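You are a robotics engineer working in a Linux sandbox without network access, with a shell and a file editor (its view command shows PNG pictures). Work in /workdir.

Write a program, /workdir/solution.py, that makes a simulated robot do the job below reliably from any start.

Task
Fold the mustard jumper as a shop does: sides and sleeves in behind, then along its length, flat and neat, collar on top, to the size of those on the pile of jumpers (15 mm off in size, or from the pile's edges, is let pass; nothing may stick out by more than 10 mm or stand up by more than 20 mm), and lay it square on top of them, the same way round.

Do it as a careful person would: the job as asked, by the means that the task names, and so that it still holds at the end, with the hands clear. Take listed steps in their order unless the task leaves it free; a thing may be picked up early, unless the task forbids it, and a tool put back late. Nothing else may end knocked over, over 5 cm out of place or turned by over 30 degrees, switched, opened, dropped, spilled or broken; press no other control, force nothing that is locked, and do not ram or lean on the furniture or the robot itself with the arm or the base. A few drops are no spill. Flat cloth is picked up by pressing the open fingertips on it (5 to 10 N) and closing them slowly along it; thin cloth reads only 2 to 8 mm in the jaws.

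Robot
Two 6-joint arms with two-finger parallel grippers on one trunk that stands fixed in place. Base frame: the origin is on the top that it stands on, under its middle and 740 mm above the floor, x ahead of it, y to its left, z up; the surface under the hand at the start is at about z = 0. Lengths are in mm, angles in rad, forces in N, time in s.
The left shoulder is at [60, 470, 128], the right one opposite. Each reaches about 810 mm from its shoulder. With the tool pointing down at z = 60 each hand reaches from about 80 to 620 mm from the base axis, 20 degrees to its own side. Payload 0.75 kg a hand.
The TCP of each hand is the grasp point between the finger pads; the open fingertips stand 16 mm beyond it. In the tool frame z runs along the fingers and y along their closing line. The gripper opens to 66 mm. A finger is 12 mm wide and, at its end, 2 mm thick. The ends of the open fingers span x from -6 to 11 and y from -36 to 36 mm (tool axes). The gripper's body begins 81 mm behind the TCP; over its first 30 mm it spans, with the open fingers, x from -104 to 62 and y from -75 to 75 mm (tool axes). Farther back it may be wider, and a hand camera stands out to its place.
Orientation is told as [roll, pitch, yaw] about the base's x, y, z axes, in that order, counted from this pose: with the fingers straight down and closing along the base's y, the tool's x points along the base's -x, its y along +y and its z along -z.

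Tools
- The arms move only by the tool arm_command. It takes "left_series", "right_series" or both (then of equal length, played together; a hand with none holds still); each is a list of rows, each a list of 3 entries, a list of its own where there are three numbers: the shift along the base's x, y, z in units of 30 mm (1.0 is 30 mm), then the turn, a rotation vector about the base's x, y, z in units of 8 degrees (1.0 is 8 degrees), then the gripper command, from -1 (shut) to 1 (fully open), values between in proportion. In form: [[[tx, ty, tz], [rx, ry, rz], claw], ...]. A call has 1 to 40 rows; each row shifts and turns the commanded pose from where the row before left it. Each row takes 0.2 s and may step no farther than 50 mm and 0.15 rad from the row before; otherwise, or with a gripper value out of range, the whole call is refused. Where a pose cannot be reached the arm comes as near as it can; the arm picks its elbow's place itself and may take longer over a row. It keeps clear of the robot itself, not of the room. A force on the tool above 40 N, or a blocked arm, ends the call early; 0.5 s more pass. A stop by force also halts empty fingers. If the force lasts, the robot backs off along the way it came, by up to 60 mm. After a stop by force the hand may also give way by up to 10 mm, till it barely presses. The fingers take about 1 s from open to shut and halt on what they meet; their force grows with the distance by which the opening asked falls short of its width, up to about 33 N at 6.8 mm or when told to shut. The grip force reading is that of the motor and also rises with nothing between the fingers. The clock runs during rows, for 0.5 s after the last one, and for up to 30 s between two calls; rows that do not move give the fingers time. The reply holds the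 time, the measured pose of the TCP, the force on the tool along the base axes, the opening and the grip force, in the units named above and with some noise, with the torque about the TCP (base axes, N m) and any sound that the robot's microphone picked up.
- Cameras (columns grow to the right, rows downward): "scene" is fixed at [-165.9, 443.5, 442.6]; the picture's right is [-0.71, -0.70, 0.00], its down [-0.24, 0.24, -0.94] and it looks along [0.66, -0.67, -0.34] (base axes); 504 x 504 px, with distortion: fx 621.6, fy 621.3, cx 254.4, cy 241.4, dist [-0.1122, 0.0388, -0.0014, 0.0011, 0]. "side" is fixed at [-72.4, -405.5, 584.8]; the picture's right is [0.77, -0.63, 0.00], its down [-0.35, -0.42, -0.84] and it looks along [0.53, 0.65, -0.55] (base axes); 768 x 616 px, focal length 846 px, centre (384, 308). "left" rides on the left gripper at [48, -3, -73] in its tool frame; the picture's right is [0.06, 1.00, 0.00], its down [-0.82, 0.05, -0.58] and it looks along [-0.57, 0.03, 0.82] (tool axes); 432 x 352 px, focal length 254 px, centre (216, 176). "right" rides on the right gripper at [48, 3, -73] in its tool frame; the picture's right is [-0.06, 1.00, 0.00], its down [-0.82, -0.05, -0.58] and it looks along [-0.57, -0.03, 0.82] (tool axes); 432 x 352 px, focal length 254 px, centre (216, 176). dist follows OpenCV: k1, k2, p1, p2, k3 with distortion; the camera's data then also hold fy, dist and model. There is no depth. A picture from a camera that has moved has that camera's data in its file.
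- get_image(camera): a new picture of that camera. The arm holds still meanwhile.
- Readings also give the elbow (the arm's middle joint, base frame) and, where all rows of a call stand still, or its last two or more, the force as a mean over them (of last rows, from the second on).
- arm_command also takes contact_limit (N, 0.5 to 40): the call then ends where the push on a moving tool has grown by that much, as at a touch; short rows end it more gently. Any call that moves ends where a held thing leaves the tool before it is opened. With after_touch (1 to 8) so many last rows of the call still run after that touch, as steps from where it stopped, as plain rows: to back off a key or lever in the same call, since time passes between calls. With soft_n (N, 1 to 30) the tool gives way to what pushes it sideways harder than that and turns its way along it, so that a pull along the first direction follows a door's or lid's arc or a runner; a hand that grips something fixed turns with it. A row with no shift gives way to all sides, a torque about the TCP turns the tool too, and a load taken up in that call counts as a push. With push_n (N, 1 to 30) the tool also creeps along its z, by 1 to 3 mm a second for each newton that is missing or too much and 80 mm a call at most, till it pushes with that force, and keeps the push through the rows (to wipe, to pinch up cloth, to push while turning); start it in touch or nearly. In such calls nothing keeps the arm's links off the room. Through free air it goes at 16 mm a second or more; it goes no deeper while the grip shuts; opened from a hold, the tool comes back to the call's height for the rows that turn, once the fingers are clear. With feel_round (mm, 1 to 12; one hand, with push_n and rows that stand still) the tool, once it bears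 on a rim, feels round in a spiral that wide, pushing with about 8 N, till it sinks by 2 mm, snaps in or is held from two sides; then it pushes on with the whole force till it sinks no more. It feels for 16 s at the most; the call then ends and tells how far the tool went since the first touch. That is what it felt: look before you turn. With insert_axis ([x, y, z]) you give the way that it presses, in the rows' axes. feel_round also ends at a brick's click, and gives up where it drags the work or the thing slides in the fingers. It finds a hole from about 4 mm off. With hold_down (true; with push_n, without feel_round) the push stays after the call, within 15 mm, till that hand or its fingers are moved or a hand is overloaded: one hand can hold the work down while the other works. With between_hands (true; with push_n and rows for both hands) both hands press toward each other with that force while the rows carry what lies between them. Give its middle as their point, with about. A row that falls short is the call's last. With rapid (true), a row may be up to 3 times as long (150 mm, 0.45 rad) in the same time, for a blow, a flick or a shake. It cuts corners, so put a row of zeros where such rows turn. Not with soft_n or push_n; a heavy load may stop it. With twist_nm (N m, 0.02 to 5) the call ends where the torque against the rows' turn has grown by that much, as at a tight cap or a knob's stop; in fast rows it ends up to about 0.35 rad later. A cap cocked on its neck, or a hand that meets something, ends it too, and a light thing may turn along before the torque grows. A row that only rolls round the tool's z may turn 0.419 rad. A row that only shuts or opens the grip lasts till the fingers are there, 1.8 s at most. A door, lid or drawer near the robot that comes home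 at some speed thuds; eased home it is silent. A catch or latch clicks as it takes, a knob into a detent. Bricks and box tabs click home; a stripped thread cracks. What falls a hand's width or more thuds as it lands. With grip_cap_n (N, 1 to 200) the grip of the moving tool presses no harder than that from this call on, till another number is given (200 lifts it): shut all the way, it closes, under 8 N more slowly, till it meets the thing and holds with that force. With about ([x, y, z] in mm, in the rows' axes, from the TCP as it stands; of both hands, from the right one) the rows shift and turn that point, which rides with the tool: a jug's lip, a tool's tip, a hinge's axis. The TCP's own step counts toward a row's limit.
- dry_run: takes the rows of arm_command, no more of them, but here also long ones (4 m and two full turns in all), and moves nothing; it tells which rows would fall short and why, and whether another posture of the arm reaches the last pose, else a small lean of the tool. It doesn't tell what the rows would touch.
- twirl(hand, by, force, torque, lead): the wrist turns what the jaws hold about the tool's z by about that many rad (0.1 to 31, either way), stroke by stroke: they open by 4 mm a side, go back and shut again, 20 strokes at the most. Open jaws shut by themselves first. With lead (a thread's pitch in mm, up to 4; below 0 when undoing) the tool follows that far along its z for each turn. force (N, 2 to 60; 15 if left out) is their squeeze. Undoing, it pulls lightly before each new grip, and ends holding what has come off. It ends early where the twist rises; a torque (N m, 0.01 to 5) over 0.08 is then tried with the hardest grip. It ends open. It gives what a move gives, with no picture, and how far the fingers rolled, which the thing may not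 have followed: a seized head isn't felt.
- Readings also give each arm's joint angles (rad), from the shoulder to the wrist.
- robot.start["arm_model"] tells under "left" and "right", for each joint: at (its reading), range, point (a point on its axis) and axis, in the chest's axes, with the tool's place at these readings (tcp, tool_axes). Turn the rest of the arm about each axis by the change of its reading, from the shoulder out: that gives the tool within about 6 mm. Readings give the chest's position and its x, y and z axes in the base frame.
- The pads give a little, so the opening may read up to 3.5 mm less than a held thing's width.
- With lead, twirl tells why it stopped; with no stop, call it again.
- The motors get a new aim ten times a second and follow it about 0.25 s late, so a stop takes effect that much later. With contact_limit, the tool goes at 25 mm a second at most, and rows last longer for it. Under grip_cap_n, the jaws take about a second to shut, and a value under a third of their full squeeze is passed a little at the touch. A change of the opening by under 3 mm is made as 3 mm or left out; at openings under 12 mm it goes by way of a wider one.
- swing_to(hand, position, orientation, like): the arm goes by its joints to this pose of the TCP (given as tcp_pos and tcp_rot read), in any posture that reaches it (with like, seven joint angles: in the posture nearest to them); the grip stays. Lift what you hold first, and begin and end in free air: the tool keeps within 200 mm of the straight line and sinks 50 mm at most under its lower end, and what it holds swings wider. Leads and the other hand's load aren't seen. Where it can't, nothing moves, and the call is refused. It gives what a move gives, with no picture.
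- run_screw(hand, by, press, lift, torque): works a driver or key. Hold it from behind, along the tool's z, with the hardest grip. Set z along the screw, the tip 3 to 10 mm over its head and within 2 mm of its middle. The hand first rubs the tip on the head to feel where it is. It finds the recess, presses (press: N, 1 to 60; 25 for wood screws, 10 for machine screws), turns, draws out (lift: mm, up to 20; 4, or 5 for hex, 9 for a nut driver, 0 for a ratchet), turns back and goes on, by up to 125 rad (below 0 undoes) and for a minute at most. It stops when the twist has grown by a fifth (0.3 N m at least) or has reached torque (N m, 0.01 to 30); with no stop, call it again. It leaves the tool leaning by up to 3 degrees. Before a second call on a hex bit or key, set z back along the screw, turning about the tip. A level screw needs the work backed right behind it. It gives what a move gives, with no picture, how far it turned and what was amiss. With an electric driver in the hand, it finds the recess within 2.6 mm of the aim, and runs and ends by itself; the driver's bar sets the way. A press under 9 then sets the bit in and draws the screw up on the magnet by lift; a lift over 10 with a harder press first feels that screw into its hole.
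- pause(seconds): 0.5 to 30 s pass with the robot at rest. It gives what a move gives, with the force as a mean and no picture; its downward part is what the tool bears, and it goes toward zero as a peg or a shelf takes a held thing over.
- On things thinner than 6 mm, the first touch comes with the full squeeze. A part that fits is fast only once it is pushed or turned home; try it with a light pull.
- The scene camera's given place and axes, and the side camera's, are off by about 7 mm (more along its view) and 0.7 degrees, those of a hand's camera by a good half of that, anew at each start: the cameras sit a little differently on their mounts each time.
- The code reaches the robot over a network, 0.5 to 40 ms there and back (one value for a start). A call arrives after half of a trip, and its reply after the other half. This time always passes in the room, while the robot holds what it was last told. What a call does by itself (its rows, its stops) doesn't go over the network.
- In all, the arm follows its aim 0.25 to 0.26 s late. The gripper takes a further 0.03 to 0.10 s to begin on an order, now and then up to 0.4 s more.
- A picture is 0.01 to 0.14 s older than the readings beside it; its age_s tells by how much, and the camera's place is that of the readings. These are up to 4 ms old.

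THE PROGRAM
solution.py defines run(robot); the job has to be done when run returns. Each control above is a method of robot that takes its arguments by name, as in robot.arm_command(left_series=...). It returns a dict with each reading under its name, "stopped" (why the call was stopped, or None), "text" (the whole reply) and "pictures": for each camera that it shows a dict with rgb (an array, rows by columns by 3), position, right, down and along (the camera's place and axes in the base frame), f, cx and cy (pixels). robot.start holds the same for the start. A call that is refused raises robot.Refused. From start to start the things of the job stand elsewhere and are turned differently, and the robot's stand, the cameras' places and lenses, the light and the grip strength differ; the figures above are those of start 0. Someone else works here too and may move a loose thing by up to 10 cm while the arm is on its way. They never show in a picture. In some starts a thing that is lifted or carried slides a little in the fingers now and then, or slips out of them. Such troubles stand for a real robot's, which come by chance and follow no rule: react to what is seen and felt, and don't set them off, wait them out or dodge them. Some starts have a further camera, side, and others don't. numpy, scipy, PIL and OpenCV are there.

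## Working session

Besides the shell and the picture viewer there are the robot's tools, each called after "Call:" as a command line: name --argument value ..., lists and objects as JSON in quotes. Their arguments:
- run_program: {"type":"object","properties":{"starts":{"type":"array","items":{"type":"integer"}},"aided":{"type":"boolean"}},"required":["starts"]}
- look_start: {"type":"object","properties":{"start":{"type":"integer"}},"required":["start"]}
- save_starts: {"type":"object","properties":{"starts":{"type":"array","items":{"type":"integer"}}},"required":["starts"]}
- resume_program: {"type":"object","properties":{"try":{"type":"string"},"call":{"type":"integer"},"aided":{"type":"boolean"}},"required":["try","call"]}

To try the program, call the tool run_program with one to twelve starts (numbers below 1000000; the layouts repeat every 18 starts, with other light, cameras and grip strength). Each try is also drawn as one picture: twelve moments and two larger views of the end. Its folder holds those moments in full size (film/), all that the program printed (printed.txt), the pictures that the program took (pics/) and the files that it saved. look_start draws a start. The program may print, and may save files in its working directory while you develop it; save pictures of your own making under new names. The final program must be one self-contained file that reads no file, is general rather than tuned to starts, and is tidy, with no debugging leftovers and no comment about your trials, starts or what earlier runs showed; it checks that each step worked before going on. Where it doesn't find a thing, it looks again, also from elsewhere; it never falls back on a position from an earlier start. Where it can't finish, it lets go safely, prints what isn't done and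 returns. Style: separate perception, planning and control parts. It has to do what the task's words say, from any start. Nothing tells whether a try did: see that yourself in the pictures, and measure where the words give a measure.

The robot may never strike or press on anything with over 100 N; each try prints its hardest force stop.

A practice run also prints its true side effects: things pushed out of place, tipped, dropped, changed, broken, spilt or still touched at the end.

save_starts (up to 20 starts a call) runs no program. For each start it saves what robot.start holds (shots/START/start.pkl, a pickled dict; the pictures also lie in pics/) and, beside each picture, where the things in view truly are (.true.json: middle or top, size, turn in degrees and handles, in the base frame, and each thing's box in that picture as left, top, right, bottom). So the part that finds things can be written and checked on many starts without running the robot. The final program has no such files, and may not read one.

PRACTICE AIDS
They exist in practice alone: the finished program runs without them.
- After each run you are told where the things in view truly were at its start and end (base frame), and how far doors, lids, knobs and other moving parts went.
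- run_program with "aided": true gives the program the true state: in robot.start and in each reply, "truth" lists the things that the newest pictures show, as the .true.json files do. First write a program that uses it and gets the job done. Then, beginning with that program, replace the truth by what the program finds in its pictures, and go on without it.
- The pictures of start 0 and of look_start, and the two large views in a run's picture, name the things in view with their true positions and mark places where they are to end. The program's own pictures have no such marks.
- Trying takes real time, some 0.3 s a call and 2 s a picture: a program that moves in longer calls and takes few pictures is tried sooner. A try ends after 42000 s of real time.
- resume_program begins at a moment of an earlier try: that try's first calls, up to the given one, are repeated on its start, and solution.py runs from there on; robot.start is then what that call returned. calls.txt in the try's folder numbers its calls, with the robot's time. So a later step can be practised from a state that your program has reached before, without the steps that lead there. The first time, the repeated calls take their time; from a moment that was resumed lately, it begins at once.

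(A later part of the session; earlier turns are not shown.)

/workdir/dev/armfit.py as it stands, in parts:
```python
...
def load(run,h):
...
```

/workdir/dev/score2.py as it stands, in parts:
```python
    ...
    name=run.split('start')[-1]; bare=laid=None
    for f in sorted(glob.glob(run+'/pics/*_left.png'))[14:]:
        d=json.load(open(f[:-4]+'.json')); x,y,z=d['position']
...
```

View /tmp/s.png

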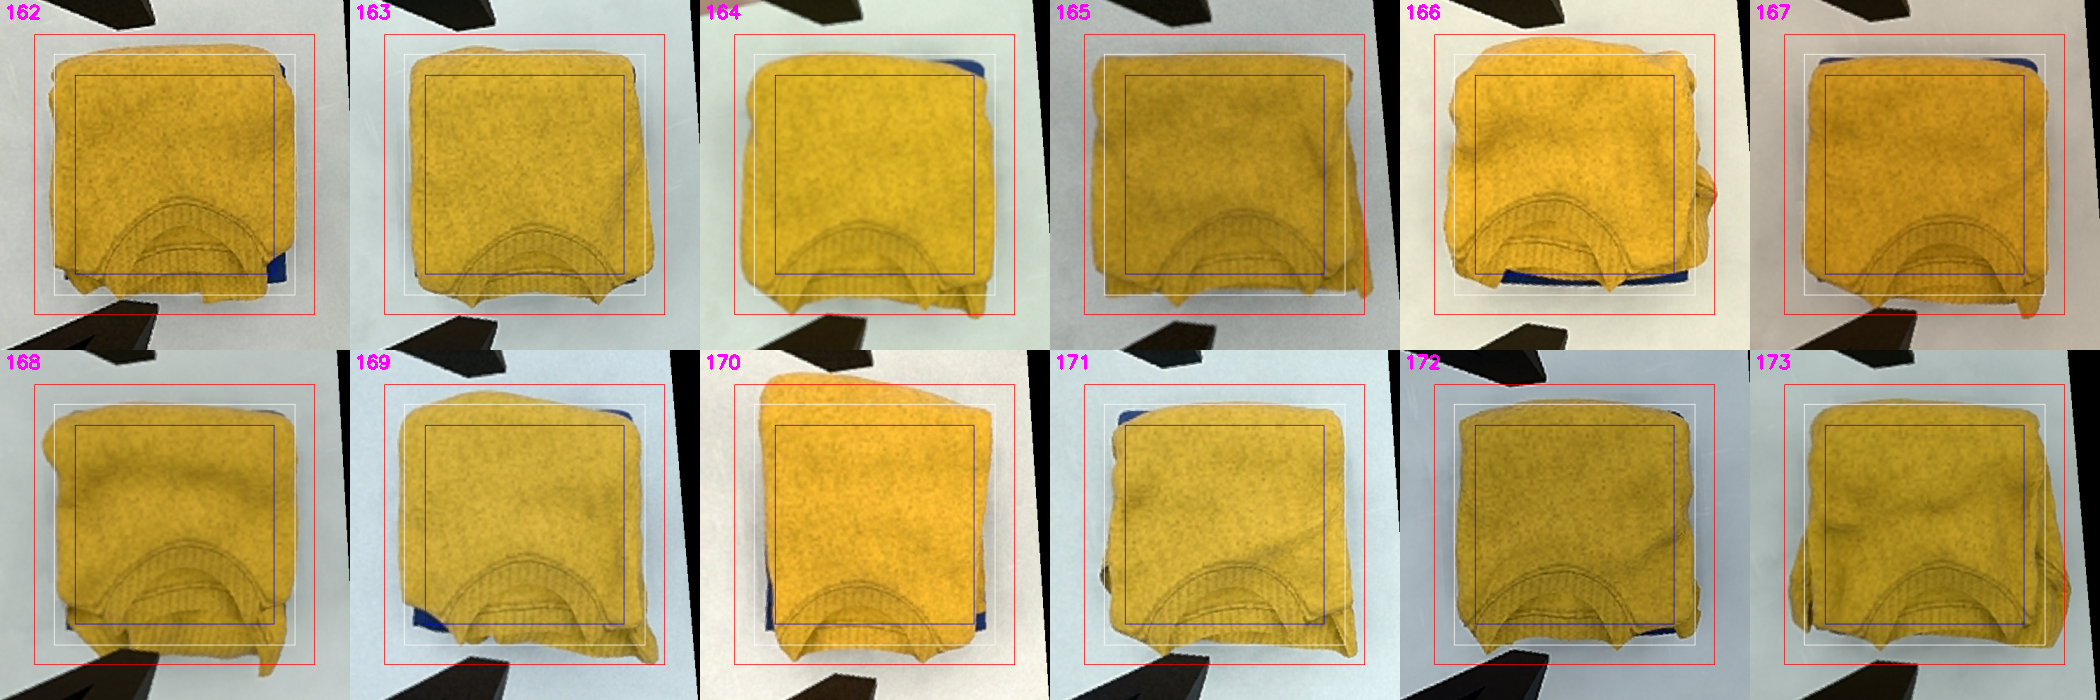

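```bash
cd /workdir/dev; cat sheet.py; ls ../runs/047_start173/pics | grep png | tr '\n' ' '; cat wrap.py; cat exp.py; cat trans.py | head -60
```

```text
"""sheet.py RUNS PATTERNS COLS WIDTH -> /tmp/s.png"""
import sys,glob,pickle,cv2,numpy as np,os
from util import project
runs=[]
for r in sys.argv[1].split(','): runs+=sorted(glob.glob(r if r[0]=='/' else f'/workdir/runs/{r}'+('' if 'start' in r else '_*')),key=lambda x:int(x.split('start')[-1]))
pat=sys.argv[2]; cols=int(sys.argv[3]); W=int(sys.argv[4])//cols; H=int(W*float(os.environ.get('A',.85))); ims=[]
def top(pics,lo,hi,z):
    X,Y=np.meshgrid(np.arange(hi[0],lo[0],-1.),np.arange(hi[1],lo[1],-1.),indexing='ij'); col=np.zeros(X.shape+(3,),np.uint8); best=np.full(X.shape,1e9)
    for p in pics:
        uv=np.nan_to_num(project(p,np.stack([X,Y,X*0+z],-1)),nan=-10).astype(np.float32)-.5; c=cv2.remap(p['rgb'],uv[...,0],uv[...,1],cv2.INTER_CUBIC)
        d=np.hypot(X-p['position'][0],Y-p['position'][1])+1000*(cv2.dilate((c.max(2)<45).astype(np.uint8),np.ones((9,9)))>0); k=d<best; best[k]=d[k]; col[k]=c[k]
    col[((X.round()%50==0)&(Y.round()%6==0))|((Y.round()%50==0)&(X.round()%6==0))]=0
    return col
for run in runs:
  fs=[]
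  for p in pat.split(','):
    p,_,k=p.partition('@'); g=sorted(glob.glob(f'{run}/*_{p}.pkl')); fs+=g if not k else g[int(k):][:1] or [None]
  for f in fs:
    if f is None: ims.append(np.zeros((H,W,3),np.uint8)); continue
    d=pickle.load(open(f,'rb'))
    if 'pics' in d:
        C=d['shape']; lo,hi=C.min(0)-20,C.max(0)+20; im=top(d['pics'],lo,hi,d['z']); I=(hi-C[::4]).astype(int); im[I[:,0],I[:,1]]=(0,0,255)
    else:
        im=d['pic']['rgb']
        if not os.environ.get('FULL'):
            h=cv2.cvtColor(im,cv2.COLOR_RGB2HSV); m=((h[...,0]>16)&(h[...,0]<32)&(h[...,1]>150)&(h[...,2]>70)).astype(np.uint8)
            n,l,st,_=cv2.connectedComponentsWithStats(m); k=[i for i in range(1,n) if st[i,4]>.25*st[1:,4].max()]
            if k: x,y,w,hh=cv2.boundingRect(np.isin(l,k).astype(np.uint8)); im=im[max(0,y-25):y+hh+30,max(0,x-25):x+w+25]
    k=min(W/im.shape[1],H/im.shape[0]); im=cv2.resize(im,None,fx=k,fy=k,interpolation=cv2.INTER_AREA if k<1 else cv2.INTER_CUBIC)
    c=np.zeros((H,W,3),np.uint8); c[:im.shape[0],:im.shape[1]]=im[:H,:W]
    cv2.putText(c,run.split('start')[-1]+' '+os.path.basename(f)[:-4],(2,H-4),0,.42,(255,0,255),1); ims.append(c)
while len(ims)%cols: ims.append(np.zeros((H,W,3),np.uint8))
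cv2.imwrite('/tmp/s.png',np.vstack([np.hstack(ims[i:i+cols]) for i in range(0,len(ims),cols)])[:,:,::-1])
000_left.png 000_right.png 000_scene.png 000_side.png 002_left.png 003_right.png 006_left.png 007_right.png 009_left.png 010_right.png 013_left.png 014_right.png 016_left.png 017_right.png 020_left.png 021_right.png 023_left.png 024_right.png 027_left.png 029_left.png 031_left.png 034_left.png 049_left.png 050_right.png 053_left.png 077_left.png 078_right.png 081_right.png 104_left.png 105_right.png 107_left.png 108_right.png 121_left.png 122_right.png 125_right.png 126_left.png 147_left.png 148_right.png 150_left.png 151_right.png 164_left.png 165_right.png 168_left.png 169_right.png 190_left.png 191_right.png 193_left.png 194_right.png 213_left.png 214_right.png 216_left.png 217_right.png 233_left.png 234_right.png 237_left.png 238_right.png 255_left.png 256_right.png 258_left.png 259_right.png 281_left.png 282_right.png 286_left.png 288_left.png 307_left.png 310_left.png 312_left.png 313_right.png 315_left.png 316_right.png 319_left.png 320_right.png 372_left.png 374_left.png 375_right.png 390_left.png 392_left.png 393_right.png 407_left.png 410_left.png 430_left.png """Development wrapper: logging, snapshots and checkpoints round fold.Job."""
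import os,sys,time,pickle,traceback,shutil,numpy as np
import fold as F
np.set_printoptions(linewidth=220,suppress=True,precision=1)
S=dict(n=0,calls=0,t=0,truth=None,snap=True,step='')
def log(*a): print(*a,file=S['log'],flush=True)
def fr(f): return f'({f.x:.0f},{f.y:.0f},{f.heading:.1f})'
def bx(b): return f'{fr(b.frame)} {b.length:.0f}x{b.width:.0f} h{b.height:.0f}'
class Proxy:
    def __init__(s,robot): s.r=robot; s.start=robot.start; s.Refused=robot.Refused
    def arm_command(s,**k):
        S['calls']+=1; r=s.r.arm_command(**k); S['t']=r['t']
        for l in r['text'].split('\n'):
            if l and not l.startswith(('t:','left_','right_','chest','left joints','right joints','stopped in','stops so far','truth')): log('   TEXT',l[:200])
        return r
    def swing_to(s,**k):
        S['calls']+=1
        try: r=s.r.swing_to(**k)
        except s.Refused as e: log('   SWING refused',e); raise
        S['t']=r['t']; log('   SWING',k['hand'],k['position'],r[k['hand']+'_tcp_pos'],r['stopped']); return r
    def get_image(s,camera):
        S['calls']+=1; r=s.r.get_image(camera=camera); S['truth']=r.get('truth'); S['pic']=r['pictures'][camera]; return r
def dump(tag,**d):
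    if S['snap']: pickle.dump(dict(d,truth=S['truth']),open(f"{S['n']:03d}_{tag}.pkl",'wb')); S['n']+=1
def snap(robot,tag,cams=('side',)):
    if not S['snap']: return
    for c in cams:
        if c not in S['cams']: c='scene'
        robot.get_image(camera=c); dump(f'{tag}_{c}',pic=S['pic'])
def truth():
    o=[]
    for t in S['truth'] or []:
        if 'must' in t['name']: o.append(f"M neck{np.int_(t['neck']).tolist()} c{np.int_(t['centre']).tolist()} top{t['top_z']:.0f}")
        elif 'folded' in t['name']: o.append(f"{t['name'][7]}({t['centre'][0]:.0f},{t['centre'][1]:.0f},{t['yaw']-90:.0f})")
    return ' T:'+' '.join(o) if o else ''
def after(obj,name,fn):
    old=getattr(obj,name)
    def new(*a,**k):
        r=old(*a,**k); fn(r,*a,**k); return r
    setattr(obj,name,new)
def state(H,hs): return ' '.join(f"|{h[0]} {np.int_(a.tips).tolist()} e{np.round(a.tips-H.aim[h][:3]).astype(int).tolist()} F{a.support:.0f} g{a.gap:.1f}" for h in hs for a in [H.arms[h]])
def patch():
    if S.get('patched'): return
    S['patched']=1
    def looked(v,H,hand):
        p=dict(S['pic']); p.update(position=v.position,right=v.axes[:,0],down=v.axes[:,1],along=v.axes[:,2]); S['last']=S.get('last',[])[-1:]+[p]
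        dump(f"{S['step']}_{hand}",pic=p,raw=S['pic'],arm=pickle.dumps(v.arm))
    after(F.Hands,'look',looked)
    after(F.Hands,'press',lambda r,H,g,*a:log('  press',state(H,g)))
    after(F.Hands,'holding',lambda r,H,hs:log('  hold',state(H,hs)))
    after(F.Hands,'shove',lambda r,H,h,w:log('  shoved',w[1].round().tolist(),w[-2].round().tolist()))
    def moved(r,H,ways,step=45,**k):
        if step in(8,16,18): log('   slid',state(H,ways))
        if step==25 and S['step'] in S.get('snaplaid',()) and H.opening[next(iter(ways))]==0: snap(H.robot,S['step']+'_laid')
    after(F.Hands,'move',moved)
    def cmds(r,H,hand,wishes):
        a=H.arms[hand]; q=a.joints; worst=(3,)
        if max(a.stretch(w) for w in wishes)<600 and not os.environ.get('ALL'): return
        for w in wishes:
            R=F.rotation(H.trim[hand][3:])@a.leaned(w); t,A,q=a.command_for(w[:3]+H.trim[hand][:3],R,q); t,A=a.truly(t,A,q,a.errors)
            m=np.linalg.norm(t+A@F.FINGERTIPS-w[:3]-H.trim[hand][:3]); k=np.degrees(np.linalg.norm(F.turn_between(A,R)))
            if m+k>worst[0]: worst=(m+k,round(m),round(k),w.round().tolist(),q.round(2).tolist())
        if len(worst)>1: log('   IK',S['step'],hand,*worst[1:])
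    if os.environ.get('ALL'): after(F.Hands,'_commands',cmds)
    after(F,'mismatch',lambda r,*a:log(f'  mismatch {r:.3f}') if r>.01 else 0)
    after(F,'calibrate',lambda r,*a:log('  cal',fr(r[1]),*[f"{np.degrees(e[:9])} {e[9:12]}" for e in r[0].values()],truth()))
    after(F,'mustard_shape',lambda r,*a,**k:(log(f'  seen {r[1]:.2f}') if r[1]<.95 else 0))
    after(F,'align',lambda r,*a:log(f'  align {fr(r[0])} miss {r[1]:.1f}',truth()))
    after(F,'top_box',lambda r,*a:log('  top',r and bx(r),truth()))
    def bul(r,v,b,hw):
        P=b.frame.local(v.cast(v.edge(v.mustard),b.height)); P=P[np.abs(P).max(1)<140]; cut=lambda u:(lambda c:[int(c.min()),int(c.max())] if len(c) else [])(P[np.abs(P[:,0]-u)<5,1])
        log(f'  bulges {hw:.0f}',(r[:,1]<0).sum(),(r[:,1]>0).sum(),np.int_([P[:,1].min(),P[:,1].max()]),*[cut(u) for u in(-62,-35,0,35,62)])
    after(F,'bulges',bul)
    after(F,'far_end',lambda r,v,m,b:log(f'  far {r:.1f} of {b.length/2:.1f}'))
    after(F.Job,'survey',lambda r,J,c,hw,st,z:dump(f"{S['step']}_map",pics=S['last'],shape=r.points,z=z))
    def spans(J,us,vs,f):
        def t(fn,x):
            try: return np.round(fn(f,x)).astype(int).tolist()
            except F.Setback: return [0,0]
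        log('  across',*[t(J.shape.across,u) for u in us],'along',*[t(J.shape.along,v) for v in vs])
    def lj(r,J):
        if J.shape is not S.get('shape') and len(J.open_sides)<2: log('  frame',fr(J.frame),truth() if not J.open_sides else ''); spans(J,(45,80,130,200,280,345),(-50,0,50),J.frame)
        S['shape']=J.shape
    after(F.Job,'look_at_jumper',lj)
    def lp(r,J):
        if J.shape is not S.get('shape'): log('  packet',bx(J.packet),truth()); spans(J,(-65,0,60),(-70,-48,0,48,70),J.frame)
        S['shape']=J.shape
    after(F.Job,'look_at_packet',lp)
    old=F.Setback.__init__
    def init(s,*a): old(s,*a); log('  SETBACK',*a)
    F.Setback.__init__=init
def variant(): return int(os.getcwd().split('start')[-1].split('_')[0])
NAMES='cal pile sleeveL sleeveR side1 side2 length turn fetch lay pat square return clear'.split()
def run(robot,ck=None,until=None,snaps=True,hook=None):
    S['log']=open('log.txt','a'); S['snap']=snaps; patch(); T=time.time(); P=Proxy(robot); S['calls']=0
    if snaps: shutil.copy(F.__file__,'fold_copy.txt')
    if ck:
        J,keep=pickle.load(open(ck,'rb')); S.update(keep); J.hands.robot=P; first=NAMES.index(ck.split('ck_')[-1][:-3])
    else: J=F.Job(P); first=0; S['cams']=list(robot.start['pictures'])
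    steps=J.steps()+[('return',J.return_pile),('clear',J.clear_hands)]
    try:
        for name,(text,step) in list(zip(NAMES,steps))[first:]:
            if name==until: break
            if J.flaws and J.flaws[-1].startswith('could not') and name not in('return','clear') or name=='return' and not J.home: continue
            S['step']=name; log(f"== {name} call {S['calls']} t {S['t']:.0f} real {time.time()-T:.0f}")
            if snaps:
                J.hands.robot=None; pickle.dump((J,{k:S[k] for k in('n','calls','cams')}),open(f'ck_{name}.pk','wb')); J.hands.robot=P
            if hook: hook(J,name)
            J.attempt(text,step)
            if name not in('cal','pile','fetch'): snap(P,name+'_end')
        if until and snaps:
            log(f"== {until} call {S['calls']}"); J.hands.robot=None; pickle.dump((J,{k:S[k] for k in('n','calls','cams')}),open(f'ck_{until}.pk','wb')); J.hands.robot=P
    except Exception: log(traceback.format_exc())
    log('END',J.flaws,f"t {S['t']:.0f} real {time.time()-T:.0f}",truth())
    return J
"""Hooks for experiments."""
import numpy as np, fold as F, wrap
def install(**k):
    for a,b in k.items(): assert hasattr(F,a),a; setattr(F,a,b)
def extra():
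    def f(r,H,g,*a):
        wrap.snap(H.robot,wrap.S['step']+'_pat')
    wrap.after(F.Hands,'pat',f)
    wrap.after(F.Hands,'level',lambda r,H,hs:wrap.log('  level',wrap.state(H,hs)))
def measure(J,tag,below):
    H=J.hands; H.travel({'right':F.aside_pose('right',100)}); v,=J.look_down(below,J.pile_top+24+315,(0,))
    P=below.local(v.cast(v.edge(v.mustard),J.pile_top+22)); P=P[np.abs(P).max(1)<140]
    cut=lambda k,u:(lambda c:[int(c.min()),int(c.max())] if len(c) else [])(P[np.abs(P[:,k]-u)<5,1-k])
    wrap.log('  MEASURE',tag,*[cut(0,u) for u in(-62,-35,0,35,62)],'along',*[cut(1,u) for u in(-50,0,50)],wrap.truth())
    wrap.dump('m_'+tag,pic=wrap.S['pic']); wrap.snap(H.robot,'m_'+tag)
def tuck(J,f,u,half,z,pitch=10):
    H=J.hands; at=lambda v,z:{h:f.pose((u,s*v),J.pile_top+z,-s*90,pitch) for h,s in F.SIDE.items()}
    H.travel(at(128,60)); H.move(at(128,z),step=20); H.settle(F.HANDS); H.level({h:J.pile_top+z for h in F.HANDS})
    H.move(at(half,z),step=8); H.settle(F.HANDS,2); wrap.log('  tuck',wrap.state(H,F.HANDS)); wrap.snap(H.robot,'m_tuck')
    H.move({h:[at(125,z)[h],at(130,70)[h]] for h in F.HANDS},step=20)
def watch():
    old=F.Hands.move
    def new(H,ways,step=45,**k):
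        if step==25 and wrap.S['step']=='lay' and len(ways['left'])>10:
            for a,b in((0,3),(3,6),(6,8),(8,10),(10,12),(12,99)):
                old(H,{h:w[a:b] for h,w in ways.items()},step=step,**k); wrap.snap(H.robot,'w',('side','scene'))
        else: old(H,ways,step=step,**k)
    F.Hands.move=new
def tuck(J,f,us,half,z,pitch=10):
    H=J.hands; at=lambda u,v,z:{h:f.pose((u,s*v),J.pile_top+z,-s*90,pitch) for h,s in F.SIDE.items()}
    flat=lambda u,v:{h:F.raised(w,H.aim[h][2]) for h,w in at(u,v,0).items()}
    H.travel(at(us[0],140,60)); H.move(at(us[0],140,z),step=20)
    for u in us:
        H.move({h:[flat(u,130)[h],flat(u,113)[h]] for h in F.HANDS},step=20); H.settle(F.HANDS,3); H.level({h:J.pile_top+z for h in F.HANDS}); wrap.log('  tuck0',wrap.state(H,F.HANDS))
        H.move(flat(u,half),step=8); wrap.log('  tuck',wrap.state(H,F.HANDS),[f.local(H.arms[h].tips[:2]).round() for h in F.HANDS]); wrap.snap(H.robot,'m_tuck')
        H.move(flat(u,130),step=20)
    H.move(at(u,135,70),step=25)
"""Variants of the transfer, taken one a run from queue.txt."""
import numpy as np, fold as F, wrap, exp
def run(robot,ck):
    q=open('/workdir/dev/queue.txt').read().strip().split('\n'); open('/workdir/dev/queue.txt','w').write('\n'.join(q[1:])+'\n'); V=eval('dict('+q[0]+')')
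    for k,v in V.items():
        if k.isupper(): setattr(F,k,v)
    old=F.transfer
    def transfer(*a):
        c=old(*a); pile=a[2]; n=len(F.LIFT)+1
        for h,s in F.SIDE.items():
            w=c.ways[h]; ramp=np.interp(range(len(w)),V.get('ramp',[0,3]),[0,1])
            w[:,:2]+=np.outer(ramp,s*V.get('gap',0)*pile.axes[1]); w[:,4]+=ramp*V.get('splay',0)+V.get('splay0',0); w[:,3]+=ramp*s*V.get('yaw',0)
        return c
    F.transfer=transfer
    mv=F.Hands.move
    def move(H,ways,step=45,**k):
        if step==25 and len(ways.get('left',()))>10:
            if V.get('watch'):
                for a,b in((0,3),(3,6),(6,8),(8,10),(10,11),(11,12),(12,99)):
                    mv(H,{h:w[a:b] for h,w in ways.items()},step=step,**k); wrap.snap(H.robot,'w',('side','scene'))
                return
            step=V.get('step',25)
        mv(H,ways,step=step,**k)
    F.Hands.move=move
    J=wrap.run(robot,ck=ck,until='square'); exp.measure(J,'v',J.pile.frame); wrap.log('VARIANT',q[0])
```

View /workdir/runs/047_start173/film.png

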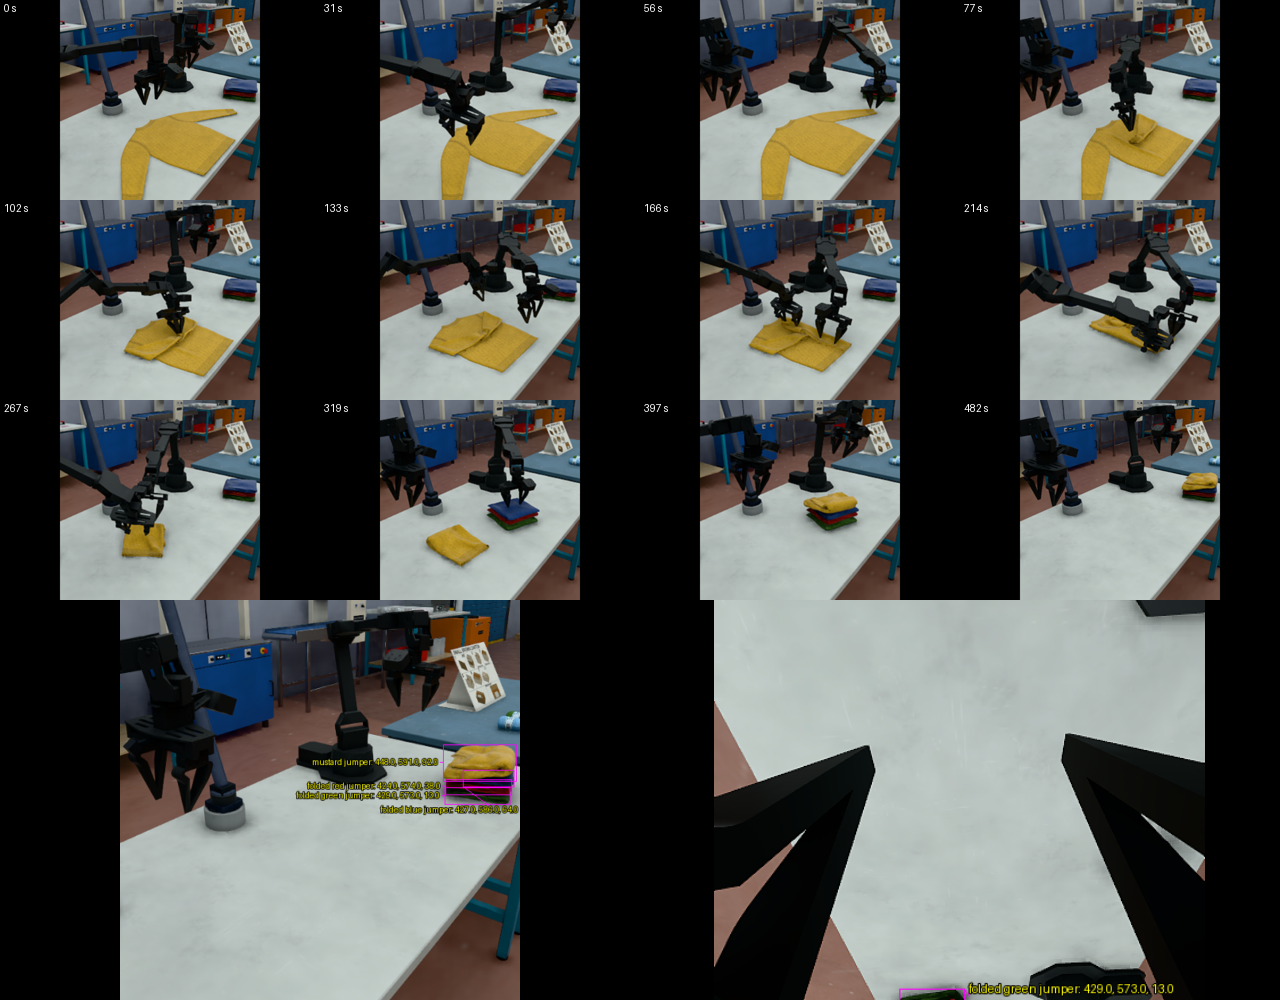

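```bash
cd /workdir/dev; cat > stages.py <<'E'
"""stages.py RUNS -> strip, packet, laid views from a plain run's pictures."""
import sys,glob,json,numpy as np,cv2
rows=[]
def crop(f,W=300):
    im=cv2.imread(f); h=cv2.cvtColor(im,cv2.COLOR_BGR2HSV); m=((h[...,0]>16)&(h[...,0]<32)&(h[...,1]>150)&(h[...,2]>70)).astype(np.uint8)
    n,l,st,_=cv2.connectedComponentsWithStats(m); k=[i for i in range(1,n) if st[i,4]>.25*st[1:,4].max()]
    if k: x,y,w,hh=cv2.boundingRect(np.isin(l,k).astype(np.uint8)); im=im[max(0,y-12):y+hh+12,max(0,x-12):x+w+12]
    k=min(W/im.shape[1],W/im.shape[0]); im=cv2.resize(im,None,fx=k,fy=k,interpolation=cv2.INTER_CUBIC); c=np.zeros((W,W,3),np.uint8); c[:im.shape[0],:im.shape[1]]=im[:W,:W]
    cv2.putText(c,f.split('start')[-1].replace('/pics/',' ')[:-4],(2,W-4),0,.45,(255,0,255),1); return c
for r in sys.argv[1].split(','):
    run=f'/workdir/runs/{r}'; fs=sorted(glob.glob(run+'/pics/*_left.png'))[14:]; D=[json.load(open(f[:-4]+'.json')) for f in fs]
    over=[i for i,d in enumerate(D) if d['position'][2]>340 and d['along'][2]<-.85 and not glob.glob(f"{run}/pics/{int(fs[i].split('/')[-1][:3])+1:03d}_right.png")]
    i0=over[0]; near=[i for i in over if D[i]['position'][1]<235]
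    print(r,[fs[i].split('/')[-1][:3] for i in over])
    sel=[fs[i0-7],fs[i0-5],fs[near[0]+2]]+[fs[i] for i in near[1:4]]
    ims=[crop(f) for f in sel]; ims+=[ims[0]*0]*(6-len(ims)); rows.append(np.hstack(ims))
cv2.imwrite('/tmp/s.png',np.vstack(rows))
E
python stages.py 047_start165,047_start166,047_start173,047_start170,047_start168
```

```text
047_start165 ['309', '330', '334', '393', '409', '425', '428', '447']
047_start166 ['277', '301', '304', '371', '388', '404', '407', '429']
047_start173 ['286', '307', '310', '372', '390', '407', '410', '430']
047_start170 ['245', '268', '271', '335', '338', '357']
047_start168 ['260', '282', '285', '347', '350', '367']
```

View /tmp/s.png

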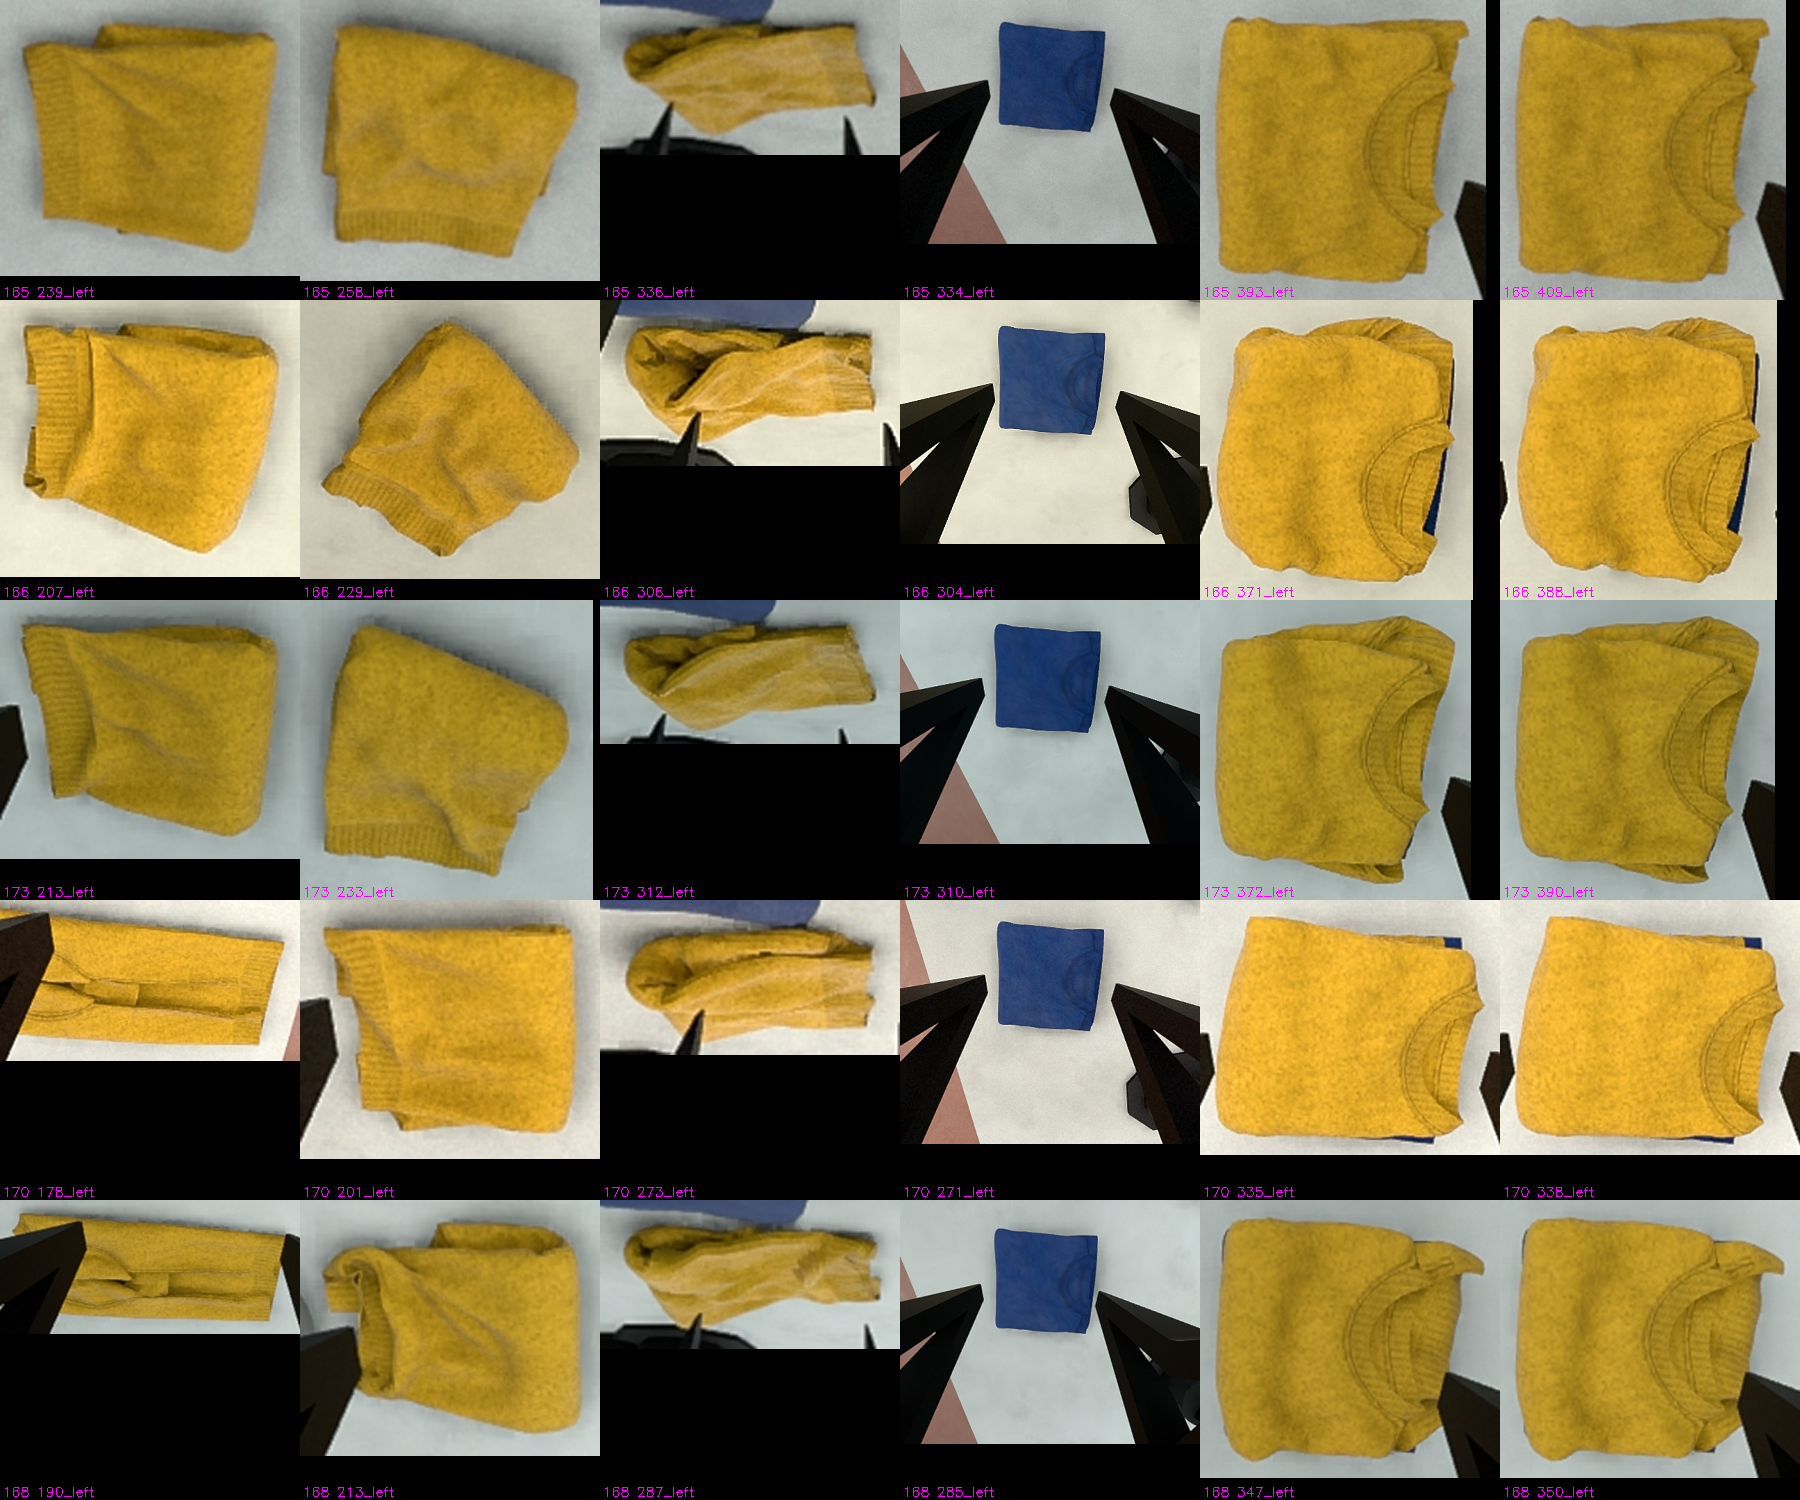

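```bash
cd /workdir/runs; python - <<'E'
import cv2,numpy as np,glob
def crop(f,W=600):
    im=cv2.imread(f); h=cv2.cvtColor(im,cv2.COLOR_BGR2HSV); m=((h[...,0]>16)&(h[...,0]<32)&(h[...,1]>150)&(h[...,2]>70)).astype(np.uint8)
    n,l,st,_=cv2.connectedComponentsWithStats(m); k=[i for i in range(1,n) if st[i,4]>.25*st[1:,4].max()]
    x,y,w,hh=cv2.boundingRect(np.isin(l,k).astype(np.uint8)); im=im[max(0,y-12):y+hh+22,max(0,x-12):x+w+12]
    k=min(W/im.shape[1],450/im.shape[0]); im=cv2.resize(im,None,fx=k,fy=k,interpolation=cv2.INTER_CUBIC); c=np.zeros((450,W,3),np.uint8); c[:im.shape[0],:im.shape[1]]=im[:450,:W]
    cv2.putText(c,f.split('start')[-1].replace('/pics/',' ')[:-4],(2,446),0,.45,(255,0,255),1); return c
R=[]
for r,fs in (('173',['374_left','375_right','407_left']),('166',['373_left','374_right','404_left'])):
    R.append(np.hstack([crop(f'047_start{r}/pics/{f}.png') for f in fs]))
cv2.imwrite('/tmp/s.png',np.vstack(R))
E
```

```text
(no output)
```

View /tmp/s.png

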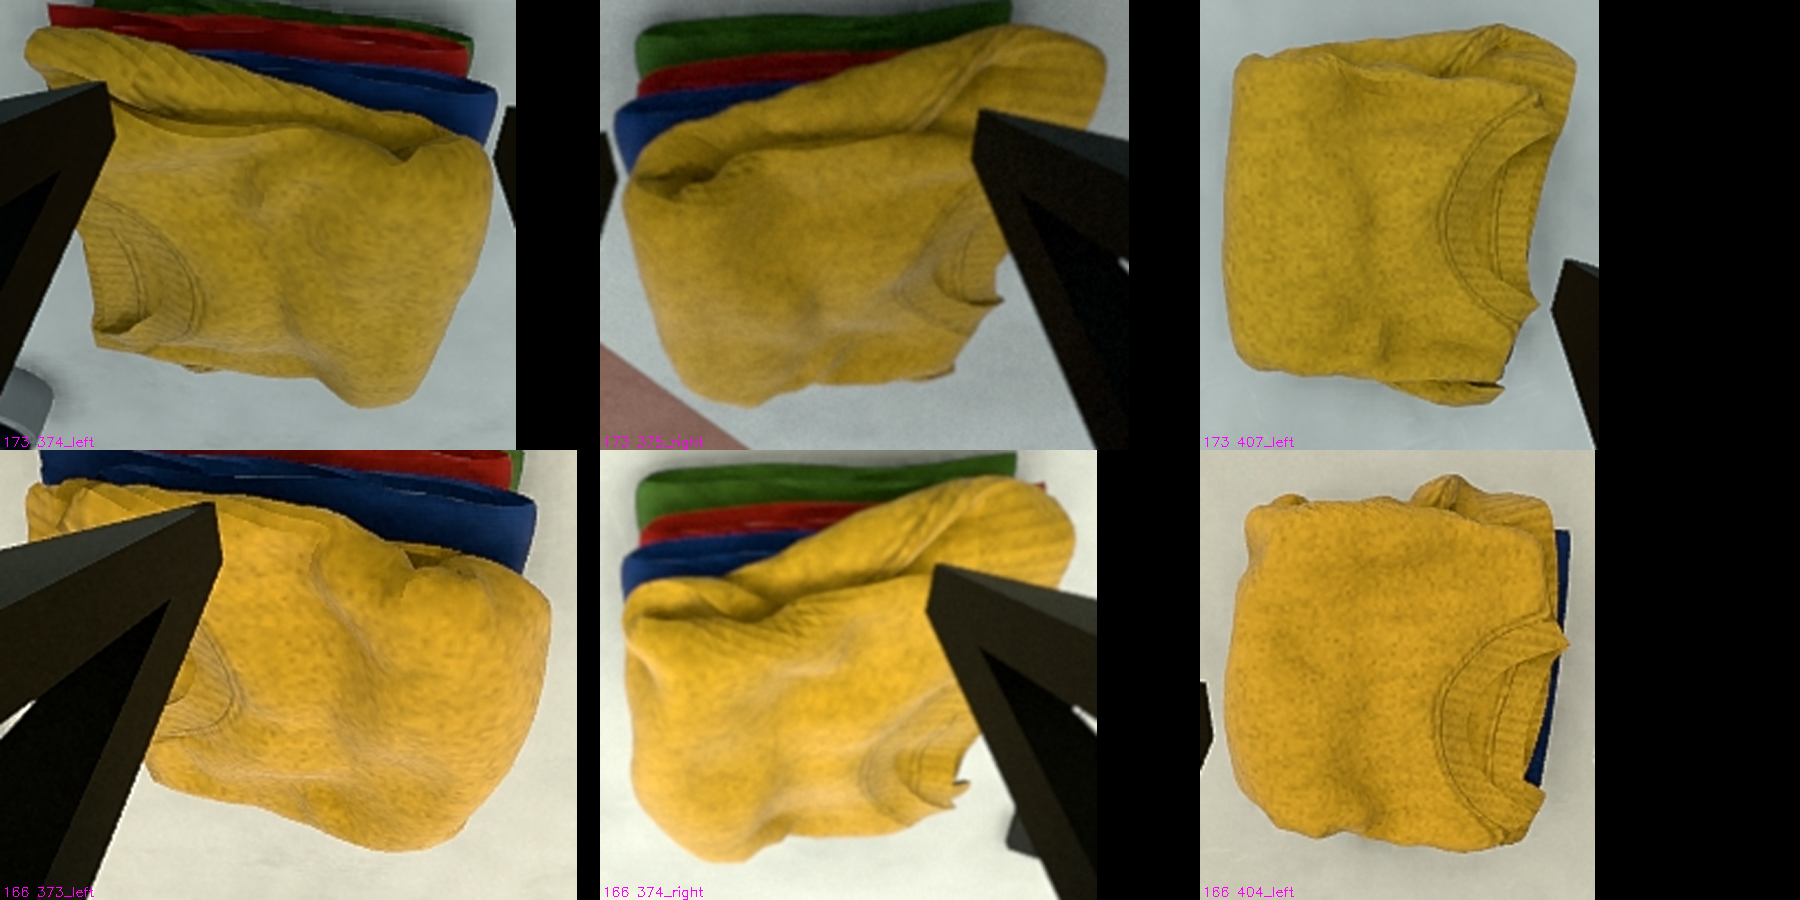

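```bash
cd /workdir/dev; cat widths3.py; echo; cat widths2.py | head -40; head -5 ../runs/047_start173/calls.txt; sed -n '321,345p' ../runs/047_start173/calls.txt | cut -c1-200; ls ../runs | cut -c1-3 | uniq -c | tr '\n' ' '
```

```text
import glob,re,pickle,numpy as np,fold as F
np.set_printoptions(linewidth=220,suppress=True,precision=1)
rows=[]
num=lambda s:np.array(re.findall(r'-?\d+\.?\d*',s),float)
for r in ('035','038','039','040','041'):
  for run in sorted(glob.glob(f'../runs/{r}_start*')):
    try: L=open(run+'/log.txt').read()
    except Exception: continue
    P={p.split()[0]:p for p in L.split('== ')[1:]}
    if 'side2' not in P or 'square' not in P: continue
    b=num(re.findall(r'bulges.*',P['square'])[0])[3:].reshape(-1,2); w=b[:,1]-b[:,0]
    s=num(re.findall(r'across(.*?)along',P['side2'])[-1]).reshape(-1,2); sw=s[:,1]-s[:,0]
    h=[num(x) for x in re.findall(r'\|[lr] (\[.*?g[\d.]+)',''.join(re.findall(r'(?:hold|level).*\n',P['lay'])))]
    pk=num(re.findall(r'packet (.*?) h',P['lay'])[-1]); f=F.Frame(*pk[:3]); pl=F.Frame(*num(re.findall(r'top \((.*?)\)',P['lay'])[-1]))
    pa=num(re.findall(r'across(.*?)along',P['lay'])[-1]).reshape(-1,2); pw=pa[:,1]-pa[:,0]
    a,b2=f.local(h[-6][:2]),f.local(h[-5][:2]); d=lambda i:np.linalg.norm(h[i][:3]-h[i+1][:3])
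    top=[int(re.findall(r'\] top(\d+)',P[k])[-1]) for k in('side2','length','turn')]
    rows.append([int(r),int(run.split('start')[-1]),int(run.split('start')[-1])%18,w[2],w[0],w[5],sw[1],sw[3],sw[5],*pw[:2],d(-6),d(-4)-d(-6),d(-2)-d(-6),h[-6][-1]+h[-5][-1],a[0]+b2[0]+pk[3],pl.heading,*top])
R=np.array(rows); names='run start lay w35 wmax wfold s80 s200 s345 pfold pmid gap0 dgap1 dgap2 g depth head t1 t2 t3'.split()
print(names); print(R[np.argsort(R[:,3])].round().astype(int))
print({n:round(np.corrcoef(R[:,3],R[:,i])[0,1],2) for i,n in enumerate(names)})

import sys,glob,re,subprocess,pickle,numpy as np,fold as F
np.set_printoptions(linewidth=220,suppress=True,precision=2)
def view(f):
    d=pickle.load(open(f,'rb')); return F.View(d['raw'],pickle.loads(d['arm']))
rows=[]
for R in sys.argv[1:]:
    sc={l.split()[0]:[int(x) for x in re.findall(r'-?\d+',l.split('median')[1])[:8]] for l in subprocess.run(['python3','score.py',R],capture_output=True,text=True).stdout.split('\n') if 'median' in l}
    for run in sorted(glob.glob(f'/workdir/runs/{R}_start*')):
        n=run.split('start')[-1]; L=open(run+'/log.txt').read(); P={p.split()[0]:p for p in L.split('== ')[1:]}
        if n not in sc or 'SETBACK' in P['side1']+P['side2']: continue
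        J,_=pickle.load(open(run+'/ck_length.pk','rb')); J1,_=pickle.load(open(run+'/ck_side2.pk','rb')); J0,_=pickle.load(open(run+'/ck_side1.pk','rb')); f=J.frame; o=[]
        for step,j,z in(('sleeveR',J0,4),('side1',J1,6),('side2',J,10)):
            w=[]
            for h in F.HANDS:
                v=view(sorted(glob.glob(f'{run}/*_{step}_{h}.pkl'))[-1]); Q=j.frame.local(v.cast(v.edge(v.mustard),z))
                def e(s,a,b):
                    k=(Q[:,0]>a)&(Q[:,0]<b)&(s*Q[:,1]>40)&(abs(Q[:,1])<220); return np.median(Q[k,1]) if k.sum()>2 else np.nan
                w.append([e(1,a,b)-e(-1,a,b) for a,b in((50,110),(110,200),(280,350))])
            o.append(np.array(w))
        s=sc[n]; W=s[2]+s[3]
        sp=[]
        for k in('side1','side2'):
            ls=P[k].split('\n'); pr=[l for l in ls if l.startswith('  press')][-1]; lv=[l for l in ls if l.startswith('  level')][-1]
            g=lambda l:np.array([eval(x) for x in re.findall(r'\|. (\[.*?\])',l)])
            sp+=list(np.abs(g(pr)-g(lv))[:,1]) if len(g(pr))==2 else [np.nan]*2
        print(R,n,'size',np.round(J.size),*[np.nanmean(x,0).round() for x in o],'L-R',(o[2][0]-o[2][1]).round(),'spans',np.array(sp),'W',W)
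        rows.append([J.size[1],*np.concatenate([np.nanmean(x,0) for x in o]),*sp,W])
rows=np.array(rows); rows=rows[~np.isnan(rows).any(1)]; print(len(rows)); print(rows.mean(0)); print(rows.std(0)); print(np.corrcoef(rows.T)[-1])
1 3.3 s arm_command
2 3.3 s get_image
3 3.4 s get_image
4 7.3 s arm_command
5 7.4 s get_image
321 379.9 s arm_command
322 380.6 s arm_command
323 381.4 s arm_command
324 382.1 s arm_command
325 383.0 s arm_command
326 383.8 s arm_command
327 384.5 s arm_command
328 385.2 s arm_command
329 386.0 s arm_command
330 386.8 s arm_command
331 388.8 s arm_command
332 391.1 s arm_command
333 396.8 s arm_command
334 396.8 s get_image
335 402.4 s arm_command
336 402.4 s get_image
337 402.5 s get_image
338 404.1 s arm_command
339 405.0 s arm_command
340 405.8 s arm_command
341 406.5 s arm_command
342 407.9 s arm_command
343 409.5 s arm_command
344 410.6 s arm_command
345 411.4 s arm_command
      1 002       1 003       1 004       4 005       4 006       1 007       4 008       1 009       1 010       1 011       1 012       1 013       1 014       1 015       1 016       1 017       1 018       1 019       1 020       8 021      12 022      12 023      12 024      12 025      12 026      12 027      12 028       1 029       1 030       2 031      12 032       1 033       1 034      12 035       1 036       1 037      12 038       1 039       1 040       1 041       1 042       1 043       1 044       1 045       1 046      12 047 
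```

```bash
cd /workdir/dev; python widths3.py; for r in 039 040 041 042 043 044 045 046; do grep -h -E "VARIANT|MEASURE" ../runs/${r}_*/log.txt | cut -c1-120; done; ls -d ../runs/04[0-6]*; ls ../runs/04[2-6]*/ | grep _w_ | head -30
```

```text
['run', 'start', 'lay', 'w35', 'wmax', 'wfold', 's80', 's200', 's345', 'pfold', 'pmid', 'gap0', 'dgap1', 'dgap2', 'g', 'depth', 'head', 't1', 't2', 't3']
[[ 35 146   2 161 176 175 176 168 156 165 177  90   5  17  19  32 -14  33  47  38]
 [ 35 161  17 165 181 181 172 168 154 168 172 102   3   3  20  35 -23  33  56  46]
 [ 38 122  14 169 178 175 167 160 145 168 166  99   7   5  20  37 -23  30  57  51]
 [ 38 146   2 169 179 177 168 165 154 166 173 100   4   5  19  32 -12  31  52  47]
 [ 38 153   9 169 175 167 170 162 150 162 168 102   6   4  21  42 -12  31  54  49]
 [ 35 157  13 170 179 178 170 167 154 170 173  98   3   6  23  35 -21  32  55  47]
 [ 38  95   5 170 179 167 164 163 154 164 165 101   5   6  21  36 -22  33  57  50]
 [ 35 122  14 172 180 172 166 164 154 163 165 101   4   5  16  38 -22  32  44  38]
 [ 35 156  12 174 181 179 176 172 164 175 178 106   4   5  20  34 -15  32  49  45]
 [ 35 154  10 180 194 177 168 167 157 171 168  97   5   6  18  32 -12  34  57  53]
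 [ 35 152   8 182 188 178 181 176 164 175 182 106   1   2  18  33 -11  35  43  38]
 [ 35 155  11 182 188 185 178 170 160 177 167 103   7   7  21  41 -23  30  52  43]
 [ 38 155  11 182 185 180 178 167 148 175 160 100   5   7  22  41 -22  27  52  47]
 [ 38 152   8 183 183 177 170 164 154 169 172 100   5   4  23  32 -12  30  54  47]
 [ 38 151   7 186 187 171 169 164 147 171 167 102   5   6  17  40 -23  33  58  49]
 [ 38 154  10 187 194 180 174 168 153 171 171  98   5   7  20  36 -11  36  50  46]
 [ 35 150   6 188 191 178 170 170 159 172 173 100   5   5  21  35 -16  34  60  52]
 [ 38  96   6 189 192 186 176 165 151 177 167 104   5   6  20  36 -15  31  62  55]
 [ 35 153   9 191 197 176 171 171 159 176 165 106   4   3  19  31 -11  37  54  48]
 [ 38 150   6 192 193 180 176 172 157 176 166 105   0   1  21  41 -15  33  57  53]
 [ 35 147   3 193 197 179 171 164 159 166 163 101   4   3  17  33 -24  29  53  47]
 [ 35 151   7 194 194 180 177 175 160 177 181 108   3   3  19  34 -23  34  54  49]
 [ 38 147   3 194 194 172 173 167 153 170 161 103   3   4  18  35 -25  31  57  49]
 [ 38  77   5 197 202 176 174 168 150 178 172 111   5   2  15  33 -22  35  55  49]]
{'run': np.float64(0.14), 'start': np.float64(-0.12), 'lay': np.float64(-0.36), 'w35': np.float64(1.0), 'wmax': np.float64(0.92), 'wfold': np.float64(0.29), 's80': np.float64(0.34), 's200': np.float64(0.36), 's345': np.float64(0.14), 'pfold': np.float64(0.66), 'pmid': np.float64(-0.18), 'gap0': np.float64(0.59), 'dgap1': np.float64(-0.19), 'dgap2': np.float64(-0.5), 'g': np.float64(-0.29), 'depth': np.float64(-0.03), 'head': np.float64(-0.1), 't1': np.float64(0.2), 't2': np.float64(0.3), 't3': np.float64(0.39)}
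  MEASURE v [-88, 100] [-89, 102] [-89, 103] [-86, 95] [-86, 87] along [-86, 92] [-80, 91] [-85, 87]  T:M neck[279, 197,
VARIANT gap=0
  MEASURE v [-88, 95] [-88, 99] [-88, 99] [-85, 90] [-83, 83] along [-88, 90] [-82, 88] [-86, 83]  T:M neck[276, 198, 84
VARIANT gap=-5
  MEASURE v [-92, 99] [-91, 102] [-91, 100] [-89, 90] [-87, 83] along [-85, 89] [-84, 86] [-88, 79]  T:M neck[272, 194, 
VARIANT step=48
  MEASURE v [-91, 99] [-90, 101] [-89, 101] [-85, 92] [-87, 85] along [-93, 84] [-85, 84] [-91, 79]  T:M neck[272, 202, 
VARIANT splay=10
  MEASURE v [-95, 99] [-93, 101] [-92, 101] [-89, 90] [-89, 81] along [-98, 82] [-86, 80] [-92, 79]  T:M neck[271, 201, 
VARIANT yaw=12
  MEASURE v [-90, 100] [-91, 102] [-90, 101] [-87, 94] [-88, 86] along [-91, 89] [-82, 88] [-86, 82]  T:M neck[277, 199,
VARIANT yaw=-12
  MEASURE v [-93, 102] [-92, 101] [-92, 99] [-89, 93] [-88, 86] along [-94, 85] [-84, 85] [-89, 81]  T:M neck[276, 204, 
VARIANT watch=1
  MEASURE v [-93, 102] [-93, 101] [-91, 99] [-89, 92] [-88, 86] along [-95, 84] [-84, 83] [-89, 80]  T:M neck[275, 202, 
VARIANT 
../runs/040_start147
../runs/041_start147
../runs/042_start147
../runs/043_start147
../runs/044_start147
../runs/045_start147
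../runs/046_start147
087_w_side.pkl
088_w_scene.pkl
089_w_side.pkl
090_w_scene.pkl
091_w_side.pkl
092_w_scene.pkl
093_w_side.pkl
094_w_scene.pkl
095_w_side.pkl
096_w_scene.pkl
097_w_side.pkl
098_w_scene.pkl
099_w_side.pkl
100_w_scene.pkl
```

```bash
cd /workdir/dev; A=1 python sheet.py 045_start147 'w_side,w_scene' 7 2100
```

```text
(no output)
```

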